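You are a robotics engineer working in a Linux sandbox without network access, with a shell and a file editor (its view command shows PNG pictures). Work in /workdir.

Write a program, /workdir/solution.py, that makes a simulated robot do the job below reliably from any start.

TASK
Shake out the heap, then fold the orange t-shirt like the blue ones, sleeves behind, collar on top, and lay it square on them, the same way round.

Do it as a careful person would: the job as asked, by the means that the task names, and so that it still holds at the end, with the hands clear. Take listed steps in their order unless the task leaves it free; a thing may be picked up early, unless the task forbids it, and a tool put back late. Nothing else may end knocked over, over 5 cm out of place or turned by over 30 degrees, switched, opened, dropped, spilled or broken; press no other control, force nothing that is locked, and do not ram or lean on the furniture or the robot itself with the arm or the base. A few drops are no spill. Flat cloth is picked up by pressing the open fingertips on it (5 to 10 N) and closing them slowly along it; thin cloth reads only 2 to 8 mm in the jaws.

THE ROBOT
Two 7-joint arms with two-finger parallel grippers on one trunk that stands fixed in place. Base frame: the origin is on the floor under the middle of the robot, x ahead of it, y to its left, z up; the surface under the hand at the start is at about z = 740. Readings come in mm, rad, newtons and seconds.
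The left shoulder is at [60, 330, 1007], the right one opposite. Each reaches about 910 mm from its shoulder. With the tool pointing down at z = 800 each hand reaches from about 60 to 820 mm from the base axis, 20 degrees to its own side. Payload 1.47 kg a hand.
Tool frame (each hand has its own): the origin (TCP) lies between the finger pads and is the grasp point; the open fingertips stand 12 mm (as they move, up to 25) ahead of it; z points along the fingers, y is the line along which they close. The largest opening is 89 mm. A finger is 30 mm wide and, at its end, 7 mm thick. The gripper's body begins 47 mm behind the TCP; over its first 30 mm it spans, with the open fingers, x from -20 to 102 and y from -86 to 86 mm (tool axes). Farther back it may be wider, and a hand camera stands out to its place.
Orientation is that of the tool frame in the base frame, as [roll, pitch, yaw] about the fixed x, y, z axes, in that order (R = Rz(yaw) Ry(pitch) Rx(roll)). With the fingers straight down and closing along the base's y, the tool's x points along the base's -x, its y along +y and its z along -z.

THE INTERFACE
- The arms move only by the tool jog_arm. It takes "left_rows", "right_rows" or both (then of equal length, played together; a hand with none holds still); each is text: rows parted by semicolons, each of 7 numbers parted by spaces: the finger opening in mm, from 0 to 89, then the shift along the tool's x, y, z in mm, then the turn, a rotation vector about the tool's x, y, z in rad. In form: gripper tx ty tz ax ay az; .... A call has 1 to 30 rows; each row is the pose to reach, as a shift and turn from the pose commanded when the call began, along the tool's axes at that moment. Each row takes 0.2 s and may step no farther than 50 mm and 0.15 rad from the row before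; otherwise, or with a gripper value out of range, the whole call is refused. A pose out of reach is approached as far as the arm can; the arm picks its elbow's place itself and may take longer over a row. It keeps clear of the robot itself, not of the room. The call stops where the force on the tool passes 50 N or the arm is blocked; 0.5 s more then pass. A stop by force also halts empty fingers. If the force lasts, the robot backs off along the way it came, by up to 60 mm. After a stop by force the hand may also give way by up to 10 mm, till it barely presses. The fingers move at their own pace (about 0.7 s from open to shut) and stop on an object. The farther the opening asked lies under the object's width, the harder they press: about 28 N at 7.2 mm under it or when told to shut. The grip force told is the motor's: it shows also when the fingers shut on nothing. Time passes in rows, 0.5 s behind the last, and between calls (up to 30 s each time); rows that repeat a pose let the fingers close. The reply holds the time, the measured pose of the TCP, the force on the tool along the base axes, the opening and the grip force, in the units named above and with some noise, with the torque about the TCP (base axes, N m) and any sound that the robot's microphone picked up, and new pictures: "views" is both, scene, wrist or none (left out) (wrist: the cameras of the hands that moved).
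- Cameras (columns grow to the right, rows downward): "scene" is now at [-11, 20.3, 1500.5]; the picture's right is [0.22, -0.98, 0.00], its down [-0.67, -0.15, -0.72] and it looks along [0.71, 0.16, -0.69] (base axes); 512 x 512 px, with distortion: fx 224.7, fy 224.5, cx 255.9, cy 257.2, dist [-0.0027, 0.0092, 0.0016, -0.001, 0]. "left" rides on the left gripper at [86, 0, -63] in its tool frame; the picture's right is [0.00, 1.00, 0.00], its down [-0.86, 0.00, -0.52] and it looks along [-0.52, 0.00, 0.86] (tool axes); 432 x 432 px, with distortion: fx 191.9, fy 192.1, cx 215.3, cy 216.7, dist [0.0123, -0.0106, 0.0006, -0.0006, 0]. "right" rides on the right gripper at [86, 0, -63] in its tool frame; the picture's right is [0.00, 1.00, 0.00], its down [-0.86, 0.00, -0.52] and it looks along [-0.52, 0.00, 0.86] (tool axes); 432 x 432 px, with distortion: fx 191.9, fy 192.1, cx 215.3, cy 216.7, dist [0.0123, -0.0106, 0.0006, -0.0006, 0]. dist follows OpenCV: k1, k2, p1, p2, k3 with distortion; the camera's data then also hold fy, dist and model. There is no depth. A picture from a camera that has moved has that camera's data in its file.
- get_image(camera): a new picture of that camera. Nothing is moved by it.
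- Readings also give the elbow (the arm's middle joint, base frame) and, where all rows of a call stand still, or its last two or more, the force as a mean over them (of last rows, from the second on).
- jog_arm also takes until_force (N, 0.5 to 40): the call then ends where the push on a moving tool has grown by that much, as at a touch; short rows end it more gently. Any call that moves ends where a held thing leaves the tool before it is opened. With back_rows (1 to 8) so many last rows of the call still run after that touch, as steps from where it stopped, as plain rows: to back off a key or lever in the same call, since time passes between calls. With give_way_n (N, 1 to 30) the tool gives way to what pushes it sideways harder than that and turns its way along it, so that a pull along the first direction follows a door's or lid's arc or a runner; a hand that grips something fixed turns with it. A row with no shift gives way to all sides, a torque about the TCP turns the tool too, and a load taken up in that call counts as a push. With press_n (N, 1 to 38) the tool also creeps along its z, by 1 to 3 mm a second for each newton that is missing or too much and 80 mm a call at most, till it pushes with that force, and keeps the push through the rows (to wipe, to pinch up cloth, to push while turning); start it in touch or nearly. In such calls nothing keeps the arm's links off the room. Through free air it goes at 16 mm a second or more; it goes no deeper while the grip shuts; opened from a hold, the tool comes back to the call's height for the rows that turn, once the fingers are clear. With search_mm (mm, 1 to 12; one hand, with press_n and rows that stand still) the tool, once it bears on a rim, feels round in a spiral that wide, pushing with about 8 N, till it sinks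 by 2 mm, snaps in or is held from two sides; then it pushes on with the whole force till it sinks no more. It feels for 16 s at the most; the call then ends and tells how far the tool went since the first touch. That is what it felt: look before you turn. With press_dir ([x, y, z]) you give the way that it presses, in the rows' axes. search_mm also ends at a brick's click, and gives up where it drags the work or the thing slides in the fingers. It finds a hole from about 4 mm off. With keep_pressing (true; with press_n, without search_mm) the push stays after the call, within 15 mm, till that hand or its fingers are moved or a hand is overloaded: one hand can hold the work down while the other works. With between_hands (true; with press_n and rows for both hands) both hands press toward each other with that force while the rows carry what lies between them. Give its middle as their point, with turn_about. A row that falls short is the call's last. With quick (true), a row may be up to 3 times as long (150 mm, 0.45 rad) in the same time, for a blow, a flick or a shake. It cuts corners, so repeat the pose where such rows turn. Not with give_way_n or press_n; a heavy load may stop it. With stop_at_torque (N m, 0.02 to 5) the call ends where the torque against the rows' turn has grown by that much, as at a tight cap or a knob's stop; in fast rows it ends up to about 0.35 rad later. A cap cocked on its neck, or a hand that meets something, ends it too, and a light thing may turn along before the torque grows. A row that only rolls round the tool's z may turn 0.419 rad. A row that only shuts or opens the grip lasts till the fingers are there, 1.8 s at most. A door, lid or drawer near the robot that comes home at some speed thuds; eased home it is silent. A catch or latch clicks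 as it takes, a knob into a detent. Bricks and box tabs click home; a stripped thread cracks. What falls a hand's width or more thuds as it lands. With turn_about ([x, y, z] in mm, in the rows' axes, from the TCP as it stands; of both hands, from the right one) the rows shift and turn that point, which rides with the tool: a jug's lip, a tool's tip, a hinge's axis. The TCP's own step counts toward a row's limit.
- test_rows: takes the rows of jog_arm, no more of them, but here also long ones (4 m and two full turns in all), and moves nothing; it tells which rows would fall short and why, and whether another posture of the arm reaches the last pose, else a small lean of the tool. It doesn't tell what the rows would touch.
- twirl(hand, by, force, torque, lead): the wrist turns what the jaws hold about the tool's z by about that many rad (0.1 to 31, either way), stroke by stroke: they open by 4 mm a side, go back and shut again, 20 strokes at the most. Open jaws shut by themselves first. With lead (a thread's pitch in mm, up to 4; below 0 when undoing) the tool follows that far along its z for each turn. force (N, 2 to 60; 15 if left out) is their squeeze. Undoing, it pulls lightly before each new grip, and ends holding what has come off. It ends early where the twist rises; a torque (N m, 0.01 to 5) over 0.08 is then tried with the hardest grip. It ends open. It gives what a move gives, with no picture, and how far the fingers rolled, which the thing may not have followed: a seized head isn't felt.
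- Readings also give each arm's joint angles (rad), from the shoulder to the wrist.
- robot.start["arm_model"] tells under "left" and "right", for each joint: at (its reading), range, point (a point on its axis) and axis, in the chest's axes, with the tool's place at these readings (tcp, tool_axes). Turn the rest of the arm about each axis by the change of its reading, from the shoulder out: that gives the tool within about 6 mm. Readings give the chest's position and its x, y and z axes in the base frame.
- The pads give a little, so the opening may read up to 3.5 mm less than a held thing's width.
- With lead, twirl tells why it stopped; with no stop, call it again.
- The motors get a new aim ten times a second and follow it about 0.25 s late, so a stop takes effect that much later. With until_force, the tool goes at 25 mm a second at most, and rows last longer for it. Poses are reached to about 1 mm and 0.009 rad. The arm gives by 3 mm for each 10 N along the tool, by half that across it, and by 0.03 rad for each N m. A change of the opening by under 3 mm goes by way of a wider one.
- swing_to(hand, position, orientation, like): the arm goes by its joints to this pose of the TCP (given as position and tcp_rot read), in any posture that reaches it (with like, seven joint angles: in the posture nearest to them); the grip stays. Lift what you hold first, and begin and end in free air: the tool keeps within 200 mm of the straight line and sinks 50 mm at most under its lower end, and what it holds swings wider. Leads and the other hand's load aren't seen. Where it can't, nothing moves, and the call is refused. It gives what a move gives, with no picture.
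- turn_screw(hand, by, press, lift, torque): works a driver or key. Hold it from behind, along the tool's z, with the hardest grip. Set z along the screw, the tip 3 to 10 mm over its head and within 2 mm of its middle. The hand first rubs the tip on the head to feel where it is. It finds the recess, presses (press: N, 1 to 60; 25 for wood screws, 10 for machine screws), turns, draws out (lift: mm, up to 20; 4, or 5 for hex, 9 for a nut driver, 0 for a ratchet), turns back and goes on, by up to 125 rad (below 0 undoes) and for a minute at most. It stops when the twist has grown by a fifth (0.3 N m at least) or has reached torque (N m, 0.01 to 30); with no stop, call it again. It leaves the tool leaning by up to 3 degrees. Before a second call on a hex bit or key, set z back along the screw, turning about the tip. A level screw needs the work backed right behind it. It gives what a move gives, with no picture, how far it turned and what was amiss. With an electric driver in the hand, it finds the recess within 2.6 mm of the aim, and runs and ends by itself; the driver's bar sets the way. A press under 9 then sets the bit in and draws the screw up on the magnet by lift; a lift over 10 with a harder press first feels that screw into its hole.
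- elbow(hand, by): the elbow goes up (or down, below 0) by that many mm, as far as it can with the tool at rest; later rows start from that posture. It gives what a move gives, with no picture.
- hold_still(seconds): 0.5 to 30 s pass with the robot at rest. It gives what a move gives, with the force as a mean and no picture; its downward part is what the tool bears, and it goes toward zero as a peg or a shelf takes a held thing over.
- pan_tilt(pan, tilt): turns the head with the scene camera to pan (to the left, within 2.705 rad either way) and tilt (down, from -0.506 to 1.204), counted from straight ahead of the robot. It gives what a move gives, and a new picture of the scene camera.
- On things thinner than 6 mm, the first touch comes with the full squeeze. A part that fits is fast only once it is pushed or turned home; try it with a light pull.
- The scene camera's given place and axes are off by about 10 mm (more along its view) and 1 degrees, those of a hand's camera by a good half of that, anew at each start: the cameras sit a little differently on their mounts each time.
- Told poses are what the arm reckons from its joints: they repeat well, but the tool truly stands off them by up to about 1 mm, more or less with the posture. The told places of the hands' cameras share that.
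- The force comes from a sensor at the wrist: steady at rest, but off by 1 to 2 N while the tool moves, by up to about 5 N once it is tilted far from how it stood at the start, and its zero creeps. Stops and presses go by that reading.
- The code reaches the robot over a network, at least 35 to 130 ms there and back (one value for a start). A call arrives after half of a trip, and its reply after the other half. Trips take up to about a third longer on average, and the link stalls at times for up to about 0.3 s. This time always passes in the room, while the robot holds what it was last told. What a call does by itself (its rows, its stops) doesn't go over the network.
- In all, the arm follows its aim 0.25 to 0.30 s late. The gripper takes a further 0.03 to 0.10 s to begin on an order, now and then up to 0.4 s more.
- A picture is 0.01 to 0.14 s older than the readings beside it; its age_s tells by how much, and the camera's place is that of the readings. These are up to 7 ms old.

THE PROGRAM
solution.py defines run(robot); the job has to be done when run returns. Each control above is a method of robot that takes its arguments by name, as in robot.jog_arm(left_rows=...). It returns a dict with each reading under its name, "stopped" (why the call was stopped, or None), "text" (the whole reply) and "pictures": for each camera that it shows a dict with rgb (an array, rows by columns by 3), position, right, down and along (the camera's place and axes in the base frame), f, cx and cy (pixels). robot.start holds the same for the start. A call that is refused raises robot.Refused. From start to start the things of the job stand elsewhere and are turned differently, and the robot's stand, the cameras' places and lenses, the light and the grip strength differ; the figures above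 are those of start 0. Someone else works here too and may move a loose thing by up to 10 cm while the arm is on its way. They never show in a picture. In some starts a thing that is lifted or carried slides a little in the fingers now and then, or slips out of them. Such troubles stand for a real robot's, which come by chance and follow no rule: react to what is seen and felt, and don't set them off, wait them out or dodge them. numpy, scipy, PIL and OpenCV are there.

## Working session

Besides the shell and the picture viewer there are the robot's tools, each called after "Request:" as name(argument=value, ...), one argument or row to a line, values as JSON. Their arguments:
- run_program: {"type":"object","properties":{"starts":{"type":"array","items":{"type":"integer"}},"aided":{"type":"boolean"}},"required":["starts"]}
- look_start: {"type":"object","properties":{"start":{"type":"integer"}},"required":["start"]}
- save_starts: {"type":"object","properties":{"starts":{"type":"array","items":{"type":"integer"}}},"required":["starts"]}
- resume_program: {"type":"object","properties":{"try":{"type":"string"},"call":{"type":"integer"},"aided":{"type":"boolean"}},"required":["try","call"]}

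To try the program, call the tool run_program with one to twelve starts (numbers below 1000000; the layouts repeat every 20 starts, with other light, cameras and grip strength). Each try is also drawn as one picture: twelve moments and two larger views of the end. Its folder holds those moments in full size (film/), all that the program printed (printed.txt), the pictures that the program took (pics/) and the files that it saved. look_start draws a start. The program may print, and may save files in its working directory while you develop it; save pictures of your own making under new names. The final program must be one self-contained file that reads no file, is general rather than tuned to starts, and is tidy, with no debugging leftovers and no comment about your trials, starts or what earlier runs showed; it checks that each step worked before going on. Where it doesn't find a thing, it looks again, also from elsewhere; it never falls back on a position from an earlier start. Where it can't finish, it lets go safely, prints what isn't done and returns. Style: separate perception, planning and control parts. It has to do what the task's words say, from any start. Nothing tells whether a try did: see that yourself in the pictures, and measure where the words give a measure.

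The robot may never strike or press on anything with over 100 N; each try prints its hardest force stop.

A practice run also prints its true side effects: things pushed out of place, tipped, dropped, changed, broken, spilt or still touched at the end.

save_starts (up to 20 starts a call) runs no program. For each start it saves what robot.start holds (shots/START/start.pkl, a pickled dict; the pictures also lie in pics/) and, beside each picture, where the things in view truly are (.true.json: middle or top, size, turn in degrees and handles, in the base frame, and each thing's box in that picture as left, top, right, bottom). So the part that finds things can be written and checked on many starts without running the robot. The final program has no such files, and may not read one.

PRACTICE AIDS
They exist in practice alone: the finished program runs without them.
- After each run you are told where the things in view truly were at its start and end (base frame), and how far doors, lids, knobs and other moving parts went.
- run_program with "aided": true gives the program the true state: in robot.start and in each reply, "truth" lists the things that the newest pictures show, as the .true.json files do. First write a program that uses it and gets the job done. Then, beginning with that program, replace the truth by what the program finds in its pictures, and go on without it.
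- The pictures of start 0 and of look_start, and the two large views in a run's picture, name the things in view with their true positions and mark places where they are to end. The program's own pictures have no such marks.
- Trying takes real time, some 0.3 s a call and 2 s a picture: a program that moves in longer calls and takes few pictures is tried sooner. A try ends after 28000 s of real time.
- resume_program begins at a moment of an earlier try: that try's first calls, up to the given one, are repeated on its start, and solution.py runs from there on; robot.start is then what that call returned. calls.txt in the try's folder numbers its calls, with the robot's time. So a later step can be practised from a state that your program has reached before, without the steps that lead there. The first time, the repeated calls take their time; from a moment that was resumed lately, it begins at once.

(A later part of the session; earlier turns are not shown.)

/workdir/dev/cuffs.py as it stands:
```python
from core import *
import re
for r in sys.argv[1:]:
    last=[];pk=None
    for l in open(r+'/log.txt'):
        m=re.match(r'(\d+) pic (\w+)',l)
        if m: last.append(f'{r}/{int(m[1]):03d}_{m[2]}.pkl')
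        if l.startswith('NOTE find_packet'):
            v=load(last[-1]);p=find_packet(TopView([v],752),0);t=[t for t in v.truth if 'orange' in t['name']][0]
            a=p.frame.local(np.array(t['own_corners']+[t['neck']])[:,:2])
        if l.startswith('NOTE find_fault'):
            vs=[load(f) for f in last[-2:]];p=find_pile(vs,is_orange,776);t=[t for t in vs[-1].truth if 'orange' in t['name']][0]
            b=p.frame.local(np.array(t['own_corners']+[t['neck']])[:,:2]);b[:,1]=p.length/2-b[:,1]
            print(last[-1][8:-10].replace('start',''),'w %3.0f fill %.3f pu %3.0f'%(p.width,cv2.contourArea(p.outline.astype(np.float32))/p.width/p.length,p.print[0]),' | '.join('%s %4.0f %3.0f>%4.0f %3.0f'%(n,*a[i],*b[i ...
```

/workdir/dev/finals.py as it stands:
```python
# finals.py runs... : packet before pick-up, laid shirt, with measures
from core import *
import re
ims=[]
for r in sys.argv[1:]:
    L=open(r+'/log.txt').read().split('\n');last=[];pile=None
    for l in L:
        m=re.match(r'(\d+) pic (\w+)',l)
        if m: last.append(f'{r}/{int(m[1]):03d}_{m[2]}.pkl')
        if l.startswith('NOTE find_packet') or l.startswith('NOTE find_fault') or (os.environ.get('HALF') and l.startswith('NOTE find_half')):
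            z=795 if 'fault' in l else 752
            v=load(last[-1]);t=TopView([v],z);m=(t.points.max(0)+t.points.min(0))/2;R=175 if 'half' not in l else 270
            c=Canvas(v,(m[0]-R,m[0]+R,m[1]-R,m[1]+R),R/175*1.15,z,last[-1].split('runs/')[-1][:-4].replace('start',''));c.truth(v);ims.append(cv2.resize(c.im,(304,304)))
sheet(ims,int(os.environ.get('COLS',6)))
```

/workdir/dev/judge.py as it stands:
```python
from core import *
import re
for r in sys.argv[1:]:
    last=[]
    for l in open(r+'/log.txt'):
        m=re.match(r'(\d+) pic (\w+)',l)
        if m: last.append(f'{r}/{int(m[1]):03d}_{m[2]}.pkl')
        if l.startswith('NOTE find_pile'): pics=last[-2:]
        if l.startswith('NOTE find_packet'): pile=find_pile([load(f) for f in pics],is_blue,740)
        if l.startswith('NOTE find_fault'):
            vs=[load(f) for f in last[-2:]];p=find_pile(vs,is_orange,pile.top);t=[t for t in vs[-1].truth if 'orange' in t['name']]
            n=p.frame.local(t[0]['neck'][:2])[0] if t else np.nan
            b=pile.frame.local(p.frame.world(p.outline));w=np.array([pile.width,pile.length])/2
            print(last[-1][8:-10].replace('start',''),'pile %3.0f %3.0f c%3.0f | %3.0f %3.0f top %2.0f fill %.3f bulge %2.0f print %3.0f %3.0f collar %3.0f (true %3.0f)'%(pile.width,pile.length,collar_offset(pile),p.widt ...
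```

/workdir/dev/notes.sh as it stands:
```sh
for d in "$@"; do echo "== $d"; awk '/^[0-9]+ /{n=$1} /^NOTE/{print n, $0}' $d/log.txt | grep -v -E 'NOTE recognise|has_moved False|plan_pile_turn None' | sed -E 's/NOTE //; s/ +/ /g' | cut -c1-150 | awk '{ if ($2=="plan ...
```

View /workdir/pics/a.png

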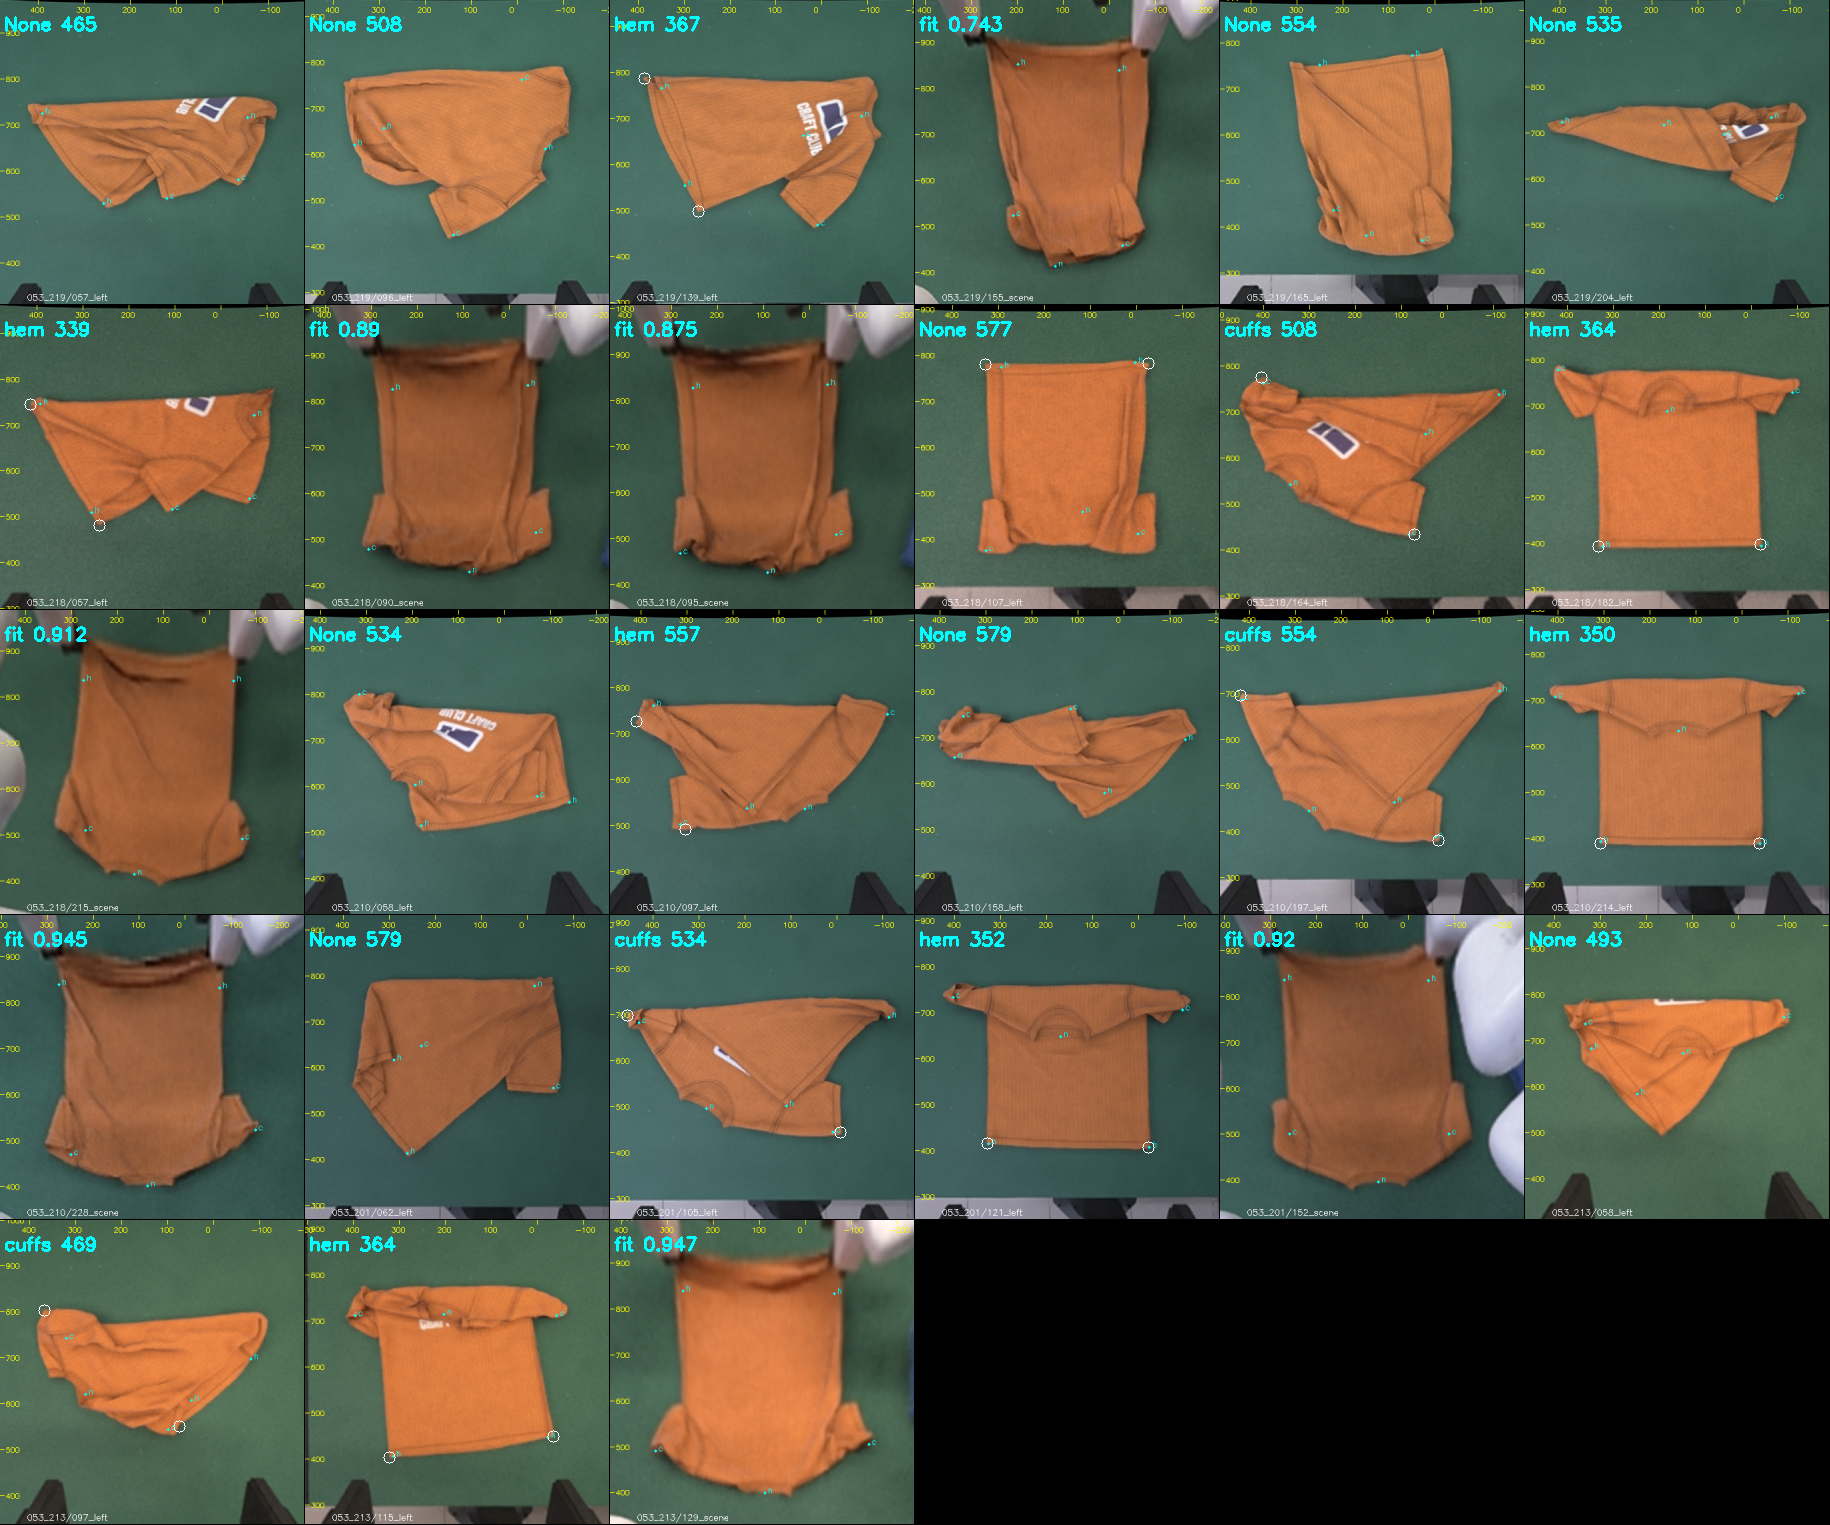

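Request:
run_program(
  starts=[223,224,225,226,228,229,231,232,234,235,237,240],
  aided=true,
)

```text
start 223: the program ran to its end; ended at 363 s after 224 calls; force stops 0; side effects: none; picture: runs/055_start223/film.png
truly, at the start (base frame, mm): orange club t-shirt middle [485.0, 95.0, 777.0], its own corners (two of the hem, then the upper outer ends) [[473.0, 163.0, 742.0], [503.0, 119.0, 742.0], [495.0, -14.0, 741.0], [422.0, 109.0, 745.0]], the middle of its top edge [478.0, 59.0, 797.0], 16% lying open; folded club t-shirt middle [610.0, -345.0, 771.0], turned -62.0 degrees; folded club t-shirt middle [615.0, -340.0, 750.0], turned -63.0 degrees
truly, at the end (base frame, mm): orange club t-shirt middle [600.0, -346.0, 795.0], its own corners (two of the hem, then the upper outer ends) [[690.0, -251.0, 788.0], [720.0, -338.0, 788.0], [631.0, -385.0, 782.0], [586.0, -293.0, 782.0]], the middle of its top edge [712.0, -296.0, 789.0], 27% lying open; folded club t-shirt middle [610.0, -345.0, 771.0], turned -62.0 degrees; folded club t-shirt middle [615.0, -340.0, 750.0], turned -63.0 degrees

start 224: the program ran to its end; ended at 640 s after 388 calls; force stops 0; side effects: none; picture: runs/055_start224/film.png
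truly, at the start (base frame, mm): orange club t-shirt middle [505.0, 71.0, 777.0], its own corners (two of the hem, then the upper outer ends) [[517.0, 3.0, 742.0], [487.0, 48.0, 742.0], [495.0, 181.0, 741.0], [568.0, 57.0, 745.0]], the middle of its top edge [512.0, 107.0, 797.0], 16% lying open; folded club t-shirt middle [649.0, -477.0, 771.0], turned -109.0 degrees
truly, at the end (base frame, mm): orange club t-shirt middle [616.0, -460.0, 798.0], its own corners (two of the hem, then the upper outer ends) [[717.0, -462.0, 790.0], [691.0, -537.0, 788.0], [564.0, -517.0, 782.0], [689.0, -382.0, 783.0]], the middle of its top edge [726.0, -516.0, 786.0], 27% lying open; folded club t-shirt middle [627.0, -458.0, 771.0], turned -113.0 degrees; folded club t-shirt middle [632.0, -458.0, 750.0], turned -115.0 degrees
Setback: the folds are askew.
Setback: the shirt does not show its collar in the middle.
Not done: the orange t-shirt does not lie neatly folded on the pile.

start 225: the program ran to its end; ended at 373 s after 216 calls; force stops 0; side effects: none; picture: runs/055_start225/film.png
truly, at the start (base frame, mm): orange club t-shirt middle [505.0, 71.0, 777.0], its own corners (two of the hem, then the upper outer ends) [[517.0, 3.0, 742.0], [487.0, 48.0, 742.0], [495.0, 181.0, 741.0], [568.0, 57.0, 745.0]], the middle of its top edge [512.0, 107.0, 797.0], 16% lying open; folded club t-shirt middle [654.0, -297.0, 771.0], turned -59.0 degrees; folded club t-shirt middle [659.0, -292.0, 750.0], turned -60.0 degrees
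truly, at the end (base frame, mm): orange club t-shirt middle [704.0, 128.0, 754.0], its own corners (two of the hem, then the upper outer ends) [[694.0, 293.0, 752.0], [635.0, 280.0, 742.0], [558.0, 119.0, 741.0], [692.0, 25.0, 748.0]], the middle of its top edge [679.0, 7.0, 745.0], 42% lying open; folded club t-shirt middle [654.0, -297.0, 771.0], turned -59.0 degrees; folded club t-shirt middle [659.0, -292.0, 750.0], turned -60.0 degrees
Setback: the shirt is not a rectangle.
Setback: the cloth is not where it was.
Not done: the orange t-shirt does not lie neatly folded on the pile.

start 226: the program ran to its end; ended at 240 s after 158 calls; force stops 0; side effects: none; picture: runs/055_start226/film.png
truly, at the start (base frame, mm): orange club t-shirt middle [505.0, 71.0, 777.0], its own corners (two of the hem, then the upper outer ends) [[517.0, 3.0, 742.0], [487.0, 48.0, 742.0], [495.0, 181.0, 741.0], [568.0, 57.0, 745.0]], the middle of its top edge [512.0, 107.0, 797.0], 16% lying open; folded club t-shirt middle [484.0, -407.0, 771.0], turned -84.0 degrees; folded club t-shirt middle [494.0, -401.0, 750.0], turned -86.0 degrees
truly, at the end (base frame, mm): orange club t-shirt middle [477.0, -407.0, 797.0], its own corners (two of the hem, then the upper outer ends) [[591.0, -361.0, 783.0], [581.0, -435.0, 786.0], [459.0, -435.0, 784.0], [476.0, -395.0, 782.0]], the middle of its top edge [605.0, -389.0, 789.0], 26% lying open; folded club t-shirt middle [484.0, -407.0, 771.0], turned -84.0 degrees; folded club t-shirt middle [494.0, -401.0, 750.0], turned -86.0 degrees

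start 228: the program ran to its end; ended at 359 s after 211 calls; force stops 0; side effects: none; picture: runs/055_start228/film.png
truly, at the start (base frame, mm): orange club t-shirt middle [486.0, 73.0, 775.0], its own corners (two of the hem, then the upper outer ends) [[567.0, 69.0, 742.0], [491.0, 50.0, 741.0], [469.0, 171.0, 741.0], [547.0, 0.0, 744.0]], the middle of its top edge [395.0, 126.0, 741.0], 17% lying open; folded club t-shirt middle [496.0, -298.0, 771.0], turned -104.0 degrees; folded club t-shirt middle [503.0, -303.0, 750.0], turned -105.0 degrees
truly, at the end (base frame, mm): orange club t-shirt middle [583.0, 192.0, 747.0], its own corners (two of the hem, then the upper outer ends) [[747.0, 11.0, 746.0], [506.0, -14.0, 742.0], [464.0, 172.0, 741.0], [778.0, 396.0, 751.0]], the middle of its top edge [497.0, 367.0, 742.0], 76% lying open; folded club t-shirt middle [496.0, -298.0, 771.0], turned -104.0 degrees; folded club t-shirt middle [503.0, -303.0, 750.0], turned -105.0 degrees
Setback: the shirt does not shake out.
Not done: the orange t-shirt does not lie neatly folded on the pile.

start 229: the program ran to its end; ended at 652 s after 396 calls; force stops 0; side effects: none; picture: runs/055_start229/film.png
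truly, at the start (base frame, mm): orange club t-shirt middle [486.0, 73.0, 775.0], its own corners (two of the hem, then the upper outer ends) [[567.0, 68.0, 742.0], [491.0, 50.0, 741.0], [469.0, 171.0, 741.0], [547.0, 0.0, 744.0]], the middle of its top edge [395.0, 126.0, 741.0], 17% lying open; folded club t-shirt middle [628.0, -396.0, 771.0], turned -104.0 degrees; folded club t-shirt middle [635.0, -400.0, 750.0], turned -106.0 degrees
truly, at the end (base frame, mm): orange club t-shirt middle [611.0, -385.0, 796.0], its own corners (two of the hem, then the upper outer ends) [[705.0, -388.0, 788.0], [702.0, -470.0, 790.0], [605.0, -428.0, 782.0], [629.0, -311.0, 788.0]], the middle of its top edge [725.0, -420.0, 785.0], 27% lying open; folded club t-shirt middle [612.0, -380.0, 771.0], turned -105.0 degrees; folded club t-shirt middle [617.0, -386.0, 750.0], turned -107.0 degrees
Setback: the folds are askew.

start 231: the program ran to its end; ended at 289 s after 181 calls; force stops 0; side effects: none; picture: runs/055_start231/film.png
truly, at the start (base frame, mm): orange club t-shirt middle [505.0, 71.0, 777.0], its own corners (two of the hem, then the upper outer ends) [[517.0, 3.0, 742.0], [487.0, 48.0, 742.0], [495.0, 181.0, 741.0], [568.0, 57.0, 745.0]], the middle of its top edge [512.0, 107.0, 797.0], 16% lying open; folded club t-shirt middle [499.0, -374.0, 771.0], turned -114.0 degrees; folded club t-shirt middle [505.0, -372.0, 750.0], turned -115.0 degrees
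truly, at the end (base frame, mm): orange club t-shirt middle [485.0, -367.0, 797.0], its own corners (two of the hem, then the upper outer ends) [[604.0, -378.0, 790.0], [545.0, -440.0, 783.0], [513.0, -380.0, 793.0], [477.0, -334.0, 782.0]], the middle of its top edge [602.0, -431.0, 779.0], 26% lying open; folded club t-shirt middle [492.0, -368.0, 771.0], turned -115.0 degrees; folded club t-shirt middle [497.0, -366.0, 750.0], turned -117.0 degrees

start 232: the program ran to its end; ended at 362 s after 224 calls; force stops 0; side effects: none; picture: runs/055_start232/film.png
truly, at the start (base frame, mm): orange club t-shirt middle [504.0, 93.0, 775.0], its own corners (two of the hem, then the upper outer ends) [[423.0, 98.0, 742.0], [499.0, 116.0, 741.0], [521.0, -5.0, 741.0], [443.0, 166.0, 744.0]], the middle of its top edge [595.0, 40.0, 741.0], 17% lying open; folded club t-shirt middle [468.0, -341.0, 771.0], turned -84.0 degrees; folded club t-shirt middle [478.0, -334.0, 750.0], turned -85.0 degrees
truly, at the end (base frame, mm): orange club t-shirt middle [455.0, -342.0, 797.0], its own corners (two of the hem, then the upper outer ends) [[533.0, -308.0, 799.0], [554.0, -377.0, 791.0], [472.0, -351.0, 783.0], [475.0, -340.0, 795.0]], the middle of its top edge [589.0, -316.0, 779.0], 28% lying open; folded club t-shirt middle [468.0, -341.0, 771.0], turned -84.0 degrees; folded club t-shirt middle [478.0, -334.0, 750.0], turned -85.0 degrees

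start 234: the program ran to its end; ended at 355 s after 195 calls; force stops 0; side effects: none; picture: runs/055_start234/film.png
truly, at the start (base frame, mm): orange club t-shirt middle [505.0, 71.0, 777.0], its own corners (two of the hem, then the upper outer ends) [[517.0, 3.0, 742.0], [487.0, 48.0, 742.0], [495.0, 181.0, 741.0], [568.0, 57.0, 745.0]], the middle of its top edge [512.0, 107.0, 797.0], 16% lying open; folded club t-shirt middle [619.0, -405.0, 771.0], turned -84.0 degrees; folded club t-shirt middle [628.0, -399.0, 750.0], turned -85.0 degrees
truly, at the end (base frame, mm): orange club t-shirt middle [670.0, 173.0, 745.0], its own corners (two of the hem, then the upper outer ends) [[496.0, 386.0, 742.0], [444.0, 52.0, 751.0], [742.0, -110.0, 748.0], [689.0, 408.0, 751.0]], the middle of its top edge [641.0, 138.0, 746.0], 68% lying open; folded club t-shirt middle [619.0, -405.0, 771.0], turned -84.0 degrees; folded club t-shirt middle [628.0, -399.0, 750.0], turned -85.0 degrees
Setback: the shirt does not shake out.
Not done: the orange t-shirt does not lie neatly folded on the pile.

start 235: the program ran to its end; ended at 526 s after 307 calls; force stops 0; side effects: none; picture: runs/055_start235/film.png
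truly, at the start (base frame, mm): orange club t-shirt middle [505.0, 71.0, 777.0], its own corners (two of the hem, then the upper outer ends) [[517.0, 3.0, 742.0], [487.0, 47.0, 742.0], [495.0, 181.0, 741.0], [568.0, 57.0, 745.0]], the middle of its top edge [512.0, 107.0, 797.0], 16% lying open; folded club t-shirt middle [605.0, -437.0, 771.0], turned -96.0 degrees; folded club t-shirt middle [611.0, -441.0, 750.0], turned -97.0 degrees
truly, at the end (base frame, mm): orange club t-shirt middle [584.0, -430.0, 797.0], its own corners (two of the hem, then the upper outer ends) [[678.0, -421.0, 786.0], [662.0, -507.0, 787.0], [590.0, -474.0, 782.0], [596.0, -382.0, 782.0]], the middle of its top edge [707.0, -448.0, 784.0], 26% lying open; folded club t-shirt middle [590.0, -428.0, 771.0], turned -97.0 degrees; folded club t-shirt middle [596.0, -437.0, 750.0], turned -99.0 degrees
Setback: the cloth slipped out of the fingers.
Setback: the cloth slipped out of the fingers.

start 237: the program ran to its end; ended at 269 s after 176 calls; force stops 0; side effects: none; picture: runs/055_start237/film.png
truly, at the start (base frame, mm): orange club t-shirt middle [505.0, 71.0, 777.0], its own corners (two of the hem, then the upper outer ends) [[517.0, 3.0, 742.0], [487.0, 48.0, 742.0], [495.0, 181.0, 741.0], [568.0, 57.0, 745.0]], the middle of its top edge [512.0, 107.0, 797.0], 16% lying open; folded club t-shirt middle [575.0, -312.0, 771.0], turned -105.0 degrees; folded club t-shirt middle [581.0, -317.0, 750.0], turned -106.0 degrees
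truly, at the end (base frame, mm): orange club t-shirt middle [561.0, -301.0, 796.0], its own corners (two of the hem, then the upper outer ends) [[675.0, -323.0, 783.0], [644.0, -363.0, 795.0], [564.0, -316.0, 783.0], [578.0, -294.0, 782.0]], the middle of its top edge [682.0, -354.0, 786.0], 26% lying open; folded club t-shirt middle [567.0, -307.0, 771.0], turned -105.0 degrees; folded club t-shirt middle [573.0, -311.0, 750.0], turned -107.0 degrees

start 240: the program ran to its end; ended at 545 s after 338 calls; force stops 0; side effects: none; picture: runs/055_start240/film.png
truly, at the start (base frame, mm): orange club t-shirt middle [505.0, 71.0, 777.0], its own corners (two of the hem, then the upper outer ends) [[517.0, 3.0, 742.0], [487.0, 48.0, 742.0], [495.0, 181.0, 741.0], [568.0, 57.0, 745.0]], the middle of its top edge [512.0, 107.0, 797.0], 16% lying open; folded club t-shirt middle [642.0, -403.0, 771.0], turned -92.0 degrees; folded club t-shirt middle [648.0, -403.0, 750.0], turned -93.0 degrees
truly, at the end (base frame, mm): orange club t-shirt middle [616.0, -393.0, 798.0], its own corners (two of the hem, then the upper outer ends) [[721.0, -393.0, 783.0], [707.0, -421.0, 790.0], [623.0, -426.0, 793.0], [605.0, -365.0, 782.0]], the middle of its top edge [750.0, -401.0, 783.0], 25% lying open; folded club t-shirt middle [626.0, -394.0, 771.0], turned -92.0 degrees; folded club t-shirt middle [632.0, -398.0, 750.0], turned -95.0 degrees
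Setback: the shirt does not show its collar in the middle.
```

```bash
cd /workdir; sh dev/notes.sh runs/055_* | cut -c1-220 | grep -vE "find_pile|plan_pile|find_fault"; cd dev; python3 judge.py ../runs/055_*; python3 cuffs.py ../runs/055_*; python3 finals.py ../runs/055_*
```

```text
== runs/055_start223
|21:None 572 |58:None 580 |103:cuffs 560 |121:hem 350 350 157 find_laid_out [391.3 89. ] 0.025 fit 0.938 drop 27.421 print False
164 find_half_folded [390. 88.8] 0.001 250.011
170 find_crease 102.646
176 find_crease 108.646
182 find_crease None
196 find_packet [387.1 91.9] 0.001 214.073 259.853 0.923
== runs/055_start224
|20:None 583 |57:cuffs 565 |73:hem 360 89 find_laid_out [404.1 70.5] 0.068 fit 0.914 drop 29.469 print False
96 find_half_folded [396.3 69.6] 0.046 251.854
102 find_crease 113.087
108 find_crease 106.466
114 find_crease 161.003
139 find_packet [394.1 60.2] 0.046 249.463 261.538 0.807
139 PRINT Setback: the folds are askew.
|145:None 469 |182:None 461 |221:cuffs 448 |237:None 490 |276:hem 329 321 312 find_laid_out [385.4 119. ] -0.042 fit 0.962 drop 23.202 print False
319 find_half_folded [376.3 120. ] -0.031 254.463
325 find_crease 103.28
331 find_crease 103.851
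337 find_crease None
351 find_packet [375.1 128.1] -0.001 245.947 255.96 0.898
375 PRINT Setback: the shirt does not show its collar in the middle.
376 PRINT Not done: the orange t-shirt does not lie neatly folded on the pile.
== runs/055_start225
|21:None 582 |58:cuffs 560 |76:hem 360 90 find_laid_out [397.5 135.1] 0.02 fit 0.94 drop 24.726 print False
96 find_half_folded [390.9 126.2] 0.024 251.48
102 find_crease 112.74
108 find_crease 107.77
114 find_crease 110.72
127 find_packet [391.3 129.5] 0.034 219.98 258.407 0.913
152 PRINT Setback: the shirt is not a rectangle.
|171:None 430 |211:None 214 PRINT Setback: the cloth is not where it was.
215 PRINT Not done: the orange t-shirt does not lie neatly folded on the pile.
== runs/055_start226
|21:None 575 |58:cuffs 488 |76:hem 355 92 find_laid_out [388.7 96.5] 0.008 fit 0.941 drop 34.142 print False
99 find_half_folded [384.7 96.6] -0.016 253.553
105 find_crease 110.794
111 find_crease 102.852
117 find_crease 112.841
130 find_packet [382.4 93. ] 0.014 221.893 255.787 0.911
== runs/055_start228
|21:None 510 |58:None 558 |96:None 577 |134:hem 428 440 |154:None 570 |195:hem 431 441 209 PRINT Setback: the shirt does not shake out.
210 PRINT Not done: the orange t-shirt does not lie neatly folded on the pile.
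== runs/055_start229
|22:None 519 |59:hem 355 344 94 find_laid_out [423.9 110.9] -0.026 fit 0.907 drop 37.243 print False
101 find_half_folded [417. 74.4] 0.048 245.802
107 find_crease 101.659
113 find_crease 106.72
119 find_crease 111.091
143 find_packet [415.7 81. ] 0.038 258.083 249.734 0.883
143 PRINT Setback: the folds are askew.
|149:None 535 |187:cuffs 448 |205:None 473 |242:None 571 |284:hem 339 347 316 find_laid_out [412.4 129. ] -0.04 fit 0.946 drop 19.969 print False
324 find_half_folded [401.5 116.9] 0.014 246.758
330 find_crease 105.726
336 find_crease 105.767
342 find_crease 115.953
355 find_packet [398.4 125.1] 0.014 227.865 252.876 0.907
== runs/055_start231
|20:None 582 |59:cuffs 557 |77:hem 355 91 find_laid_out [411.6 72.5] 0.064 fit 0.934 drop 19.534 print False
100 find_half_folded [405.5 68.1] 0.061 247.438
106 find_crease 113.029
112 find_crease 102.249
118 find_crease 120.248
142 find_packet [404.2 65.9] 0.061 219.929 257.915 0.909
== runs/055_start232
|21:None 439 |61:None 551 |100:hem 426 442 |124:cuffs 485 |142:hem 365 158 find_laid_out [406.6 84.5] 0.036 fit 0.932 drop 17.454 print False
165 find_half_folded [398.9 84.7] 0.027 252.43
171 find_crease 112.79
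177 find_crease 102.766
183 find_crease 114.204
196 find_packet [388.4 78.4] 0.017 226.744 261.176 0.919
== runs/055_start234
|20:None 565 |57:hem 373 72 find_laid_out [544.6 22.4] 0.257 fit 0.696 drop 229.074 print False
441 |82:cuffs 478 |98:None 530 |137:hem 367 373 171 find_laid_out [462.9 196. ] -0.249 fit 0.883 drop 32.585 print False
373 |181:cuffs 505 193 PRINT Setback: the shirt does not shake out.
194 PRINT Not done: the orange t-shirt does not lie neatly folded on the pile.
== runs/055_start235
|21:None 475 |58:hem 68 PRINT Setback: the cloth slipped out of the fingers.
|78:None 87 PRINT Setback: the cloth slipped out of the fingers.
|93:None 455 |132:None 582 |169:cuffs 551 |186:hem 361 356 217 find_laid_out [385.7 83.5] 0.036 fit 0.942 drop 28.334 print False
225 find_half_folded [380.9 84.3] 0.02 256.825
231 find_crease 101.805
237 find_crease 102.833
243 find_crease 103.605
267 find_packet [381.6 81.3] 0.01 221.917 257.284 0.948
== runs/055_start237
|20:None 581 |58:cuffs 495 |74:hem 367 88 find_laid_out [390.2 118.7] -0.01 fit 0.951 drop 30.579 print False
95 find_half_folded [386.7 122.1] -0.026 251.211
101 find_crease 107.834
107 find_crease 105.206
113 find_crease 113.676
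137 find_packet [385.4 117.9] -0.006 216.02 257.109 0.923
== runs/055_start240
|21:None 582 |58:cuffs 565 |75:hem 349 91 find_laid_out [395.6 77. ] 0.052 fit 0.927 drop 28.239 print False
97 find_half_folded [389.5 75.5] 0.046 252.042
103 find_crease 107.948
109 find_crease 107.491
115 find_crease 110.883
142 find_packet [388.2 76.1] 0.066 234.424 258.374 0.911
168 PRINT Setback: the shirt does not show its collar in the middle.
|186:None 582 |226:cuffs 548 |242:hem 351 256 find_laid_out [389.8 84. ] 0.036 fit 0.955 drop 34.131 print False
262 find_half_folded [382.9 80.1] 0.031 251.813
268 find_crease 112.214
274 find_crease 104.618
285 find_crease 114.61
298 find_packet [383. 74.8] 0.051 210.21 256.238 0.92
055_223/220 pile 218 243 c 22 | 209 251 top 43 fill 0.884 bulge  7 print  -7   5 collar  -5 (true  -4) edges   4  -4  -6   6 ang  0.01 None
055_224/375 pile 215 239 c 20 | 212 236 top 46 fill 0.873 bulge  9 print -19  25 collar -10 (true  -9) edges   1   2   2  -0 ang  0.02 does not show its collar in the middle
055_225/152 pile 217 241 c 19 | 225 242 top 38 fill 0.831 bulge 14 print -11   9 collar -11 (true -11) edges  -3  -2   6   1 ang  0.02 is not a rectangle
055_226/154 pile 214 240 c 17 | 210 246 top 40 fill 0.887 bulge  5 print  -0   1 collar   4 (true   4) edges   6   5   2  13 ang  0.03 None
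055_229/381 pile 216 242 c 23 | 213 252 top 38 fill 0.870 bulge  9 print  -2  21 collar   4 (true   3) edges  -1   4  -3  14 ang -0.01 None
055_231/166 pile 214 241 c 24 | 201 251 top 38 fill 0.874 bulge  6 print   1  11 collar   5 (true   7) edges   2  -1  -8  11 ang -0.04 None
055_232/220 pile 215 241 c 15 | 217 257 top 34 fill 0.879 bulge  8 print   4  17 collar   8 (true  12) edges  -1  -7   2   9 ang  0.03 None
055_235/292 pile 216 241 c 16 | 205 249 top 40 fill 0.867 bulge  9 print   5  22 collar  -5 (true   6) edges   1  -2  -9   7 ang  0.01 None
055_237/161 pile 218 243 c 20 | 205 256 top 40 fill 0.866 bulge  9 print -11   7 collar -10 (true  -9) edges  10  -4  -4  12 ang -0.01 None
055_240/168 pile 214 241 c 19 | 233 250 top 30 fill 0.884 bulge  8 print -19   5 collar -15 (true -14) edges  -7  -4  15   6 ang  0.02 does not show its collar in the middle
055_240/323 pile 214 241 c 20 | 197 244 top 43 fill 0.873 bulge  7 print  -0   9 collar  -6 (true  -5) edges   8   3  -1  10 ang  0.06 None
055_223/220 w 208 fill 0.880 pu  -3 Lc   58 111>  56 123 | Rc  -21 107> -46 126 | Lh   83   7>  45  11 | Rh  -64  19> -46  25 | n   -2  14>  -5  13
055_224/375 w 212 fill 0.871 pu -16 Lc  112  92>  98  94 | Rc   28 113> -78 146 | Lh   64  28>  38  32 | Rh  -85  27> -42  25 | n   -8  16>  -8   2
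055_225/152 w 226 fill 0.825 pu  -6 Lc    7  86>  26 110 | Rc   17  95> -17 126 | Lh   83  16>  32  29 | Rh  -71  20> -25  27 | n  -13  10> -13   1
055_226/154 w 211 fill 0.884 pu   4 Lc    7 100>  10 135 | Rc   18  85> -28 155 | Lh   39  20>  33  17 | Rh  -61  28> -40  34 | n    4   9>   4   6
055_229/381 w 212 fill 0.872 pu   2 Lc   78  95>  76 142 | Rc   22 110> -42 127 | Lh   67  15>  27  45 | Rh  -74  20> -52  22 | n   -1  14>   3  17
055_231/166 w 201 fill 0.874 pu   7 Lc   -9  97>  31 160 | Rc  -48  86>   9 107 | Lh   77  15>  56  28 | Rh  -57  26> -27  50 | n   11   2>   8   4
055_232/220 w 217 fill 0.880 pu   8 Lc   -3  92>   0 118 | Rc   13  99> -10 122 | Lh   86  46>  26  57 | Rh  -67  38> -45  43 | n   18   6>  13   2
055_235/292 w 205 fill 0.870 pu   9 Lc   53  93>  55 129 | Rc  -39  83> -38 118 | Lh   64  31>  28  41 | Rh  -87  48> -59  42 | n    3  12>   7   8
055_237/161 w 203 fill 0.877 pu  -7 Lc  -28 108>  16 124 | Rc   -3  94> -11 130 | Lh   63  15>  19  23 | Rh  -63  24> -28  40 | n    3   8>  -7   6
055_240/168 w 234 fill 0.882 pu -15 Lc    7  95>  44 132 | Rc  -24  71> -29 104 | Lh   34  52>  22  74 | Rh  -62  24> -59  38 | n    1   6> -17   7
055_240/323 w 199 fill 0.869 pu   4 Lc  -53 112>  28 150 | Rc  -10  76> -32 130 | Lh   32  21>   5  33 | Rh  -54  20> -24  46 | n    8   7>  -4   4
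```

View /workdir/pics/a.png

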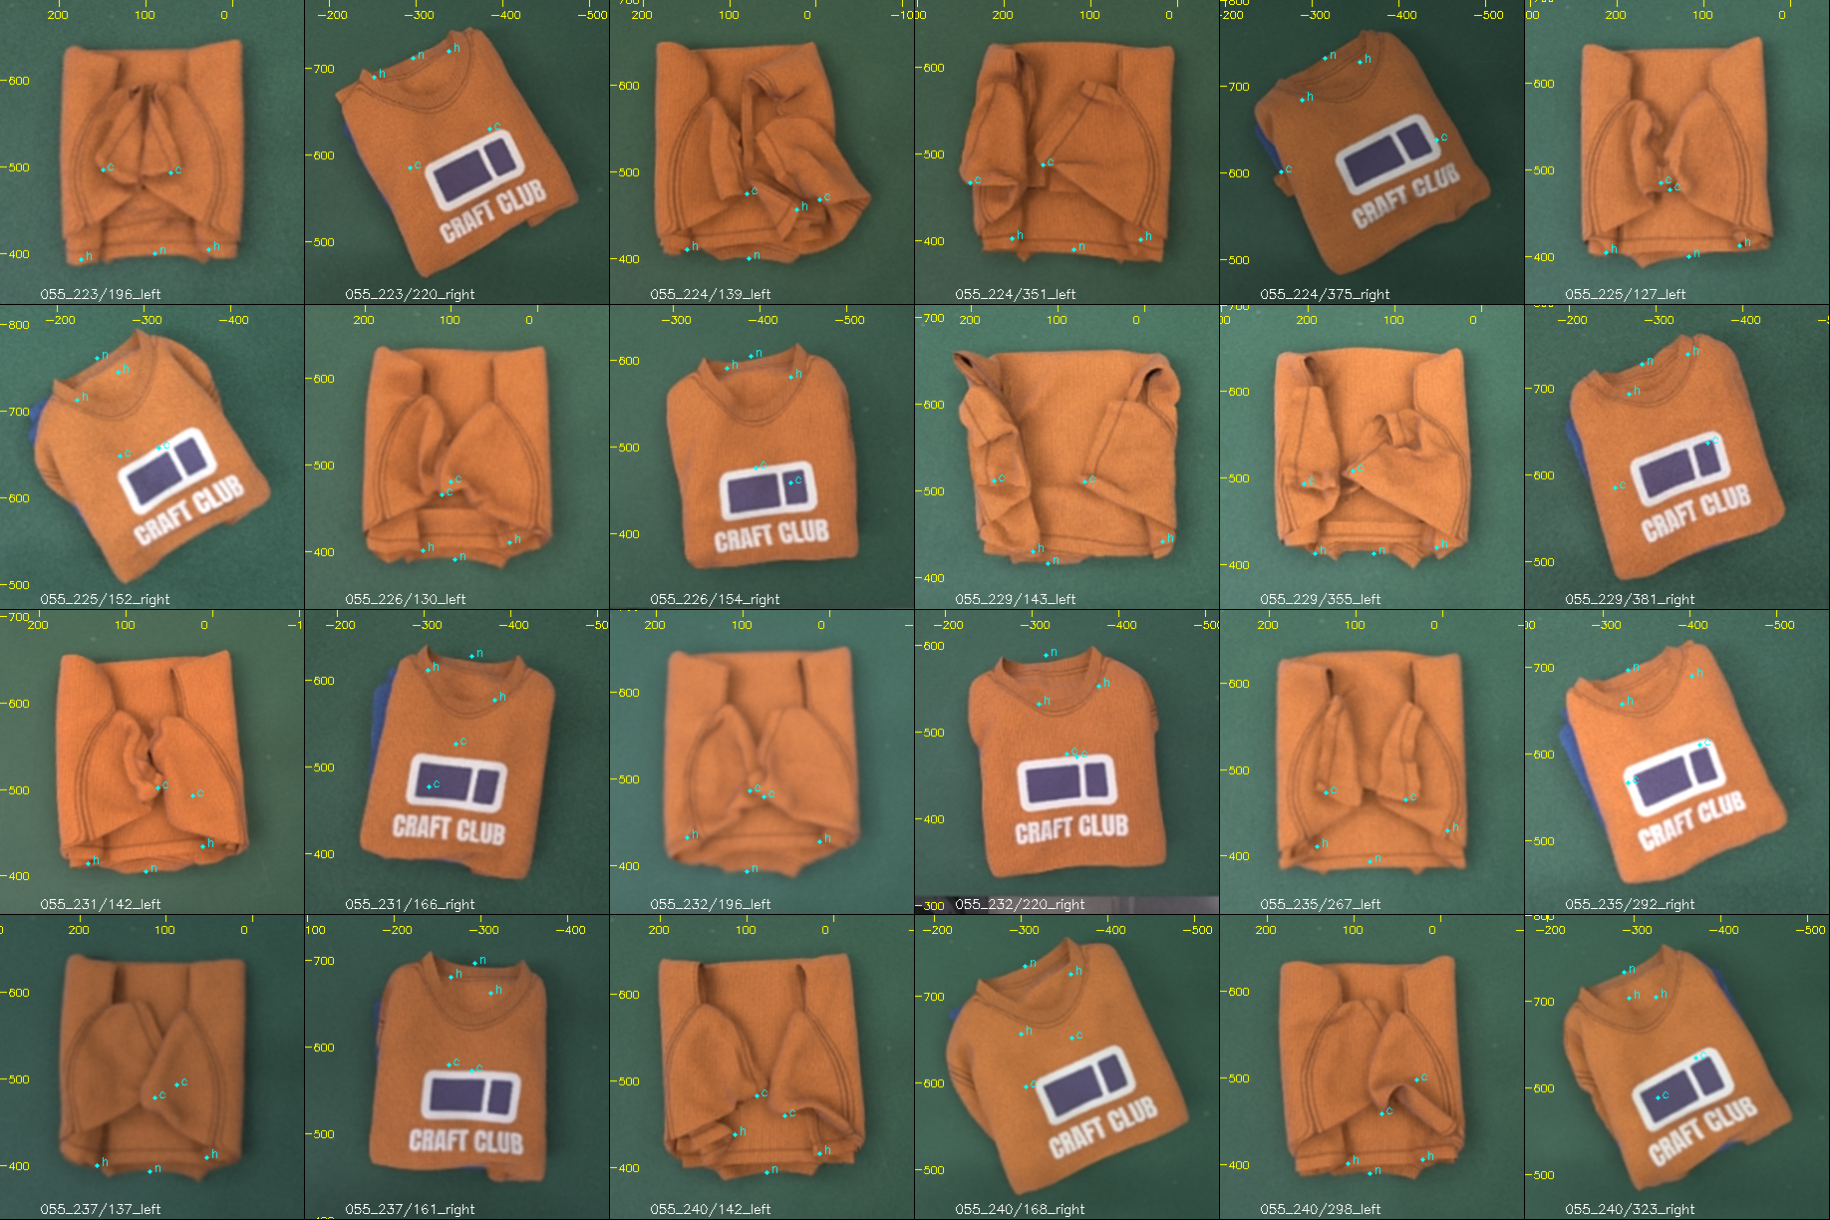

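```bash
cd /workdir/dev; cat zoom.py; python3 lays.py ../runs/055_*; python3 zoom.py ../runs/055_start237/161_right ../runs/055_start231/166_right ../runs/055_start223/220_right ../runs/055_start240/323_right ../runs/055_start232/220_right ../runs/055_start229/381_right
```

```text
from core import *
ims=[]
for a in sys.argv[1:]:
    v=load('../runs/'+a+'.pkl');t=TopView([v],795);m=(t.points.max(0)+t.points.min(0))/2;R=160
    c=Canvas(v,(m[0]-R,m[0]+R,m[1]-R,m[1]+R),0.6,795,a);ims.append(cv2.resize(c.im,(560,560)))
sheet(ims,3)
055_223/220 pk 214 prot  2 10 notch   1   6 half-widths sh  99  95 mid  97  99 fold 103 104 fill 0.880 top 813 pu  -3 6.8/6.0(0.8) 6.5/6.0 6.8/6.5
055_224/375 pk 246 prot -2 -4 notch   0   1 half-widths sh  90  98 mid 100  98 fold 100 106 fill 0.871 top 822 pu -16 7.3/6.6(0.2) 6.3/6.6 6.3/6.6
055_225/152 pk 220 prot  6  5 notch   6   9 half-widths sh 112 113 mid  99 101 fold 102  98 fill 0.825 top 817 pu  -6 6.8/6.8(0.5) 6.0/6.4 6.4/6.8
055_226/154 pk 222 prot  5 -1 notch  -0   4 half-widths sh 105 103 mid 100 105 fold 101  98 fill 0.884 top 818 pu   4 7.7/6.4(0.2) 6.8/5.9 6.8/6.4
055_229/381 pk 228 prot -5 -7 notch   9  -2 half-widths sh  96 105 mid 101 101 fold 104 105 fill 0.872 top 811 pu   2 7.0/6.2(0.7) 6.6/6.2 6.6/6.2
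055_231/166 pk 220 prot 11  1 notch   9  10 half-widths sh  93  88 mid  96  93 fold 100 100 fill 0.874 top 815 pu   7 7.6/7.1(0.2) 7.1/6.7 7.1/7.1
055_232/220 pk 227 prot -2  1 notch   1   7 half-widths sh 109 107 mid 101  98 fold 105 104 fill 0.880 top 811 pu   8 7.0/7.0(-0.4) 6.7/6.7 6.7/7.0
055_235/292 pk 222 prot -5 -9 notch  -1  -0 half-widths sh  91  94 mid  94  94 fold 102 102 fill 0.870 top 814 pu   9 6.7/6.7(0.2) 6.3/6.3 6.7/6.7
055_237/161 pk 216 prot 10  4 notch   4  12 half-widths sh  97  91 mid  98  96 fold 100 100 fill 0.877 top 814 pu  -7 6.8/6.8(0.1) 6.8/6.8 7.2/6.8
055_240/168 pk 234 prot  5  1 notch  -2   6 half-widths sh 112 116 mid 113 115 fold 109 115 fill 0.882 top 808 pu -15 7.7/7.7(0.8) 7.2/7.7 7.2/7.7
055_240/323 pk 210 prot  6  2 notch   5  10 half-widths sh  97  91 mid  98  92 fold  97  99 fill 0.869 top 822 pu   4 7.2/7.2(0.8) 6.7/6.7 7.2/6.7
```

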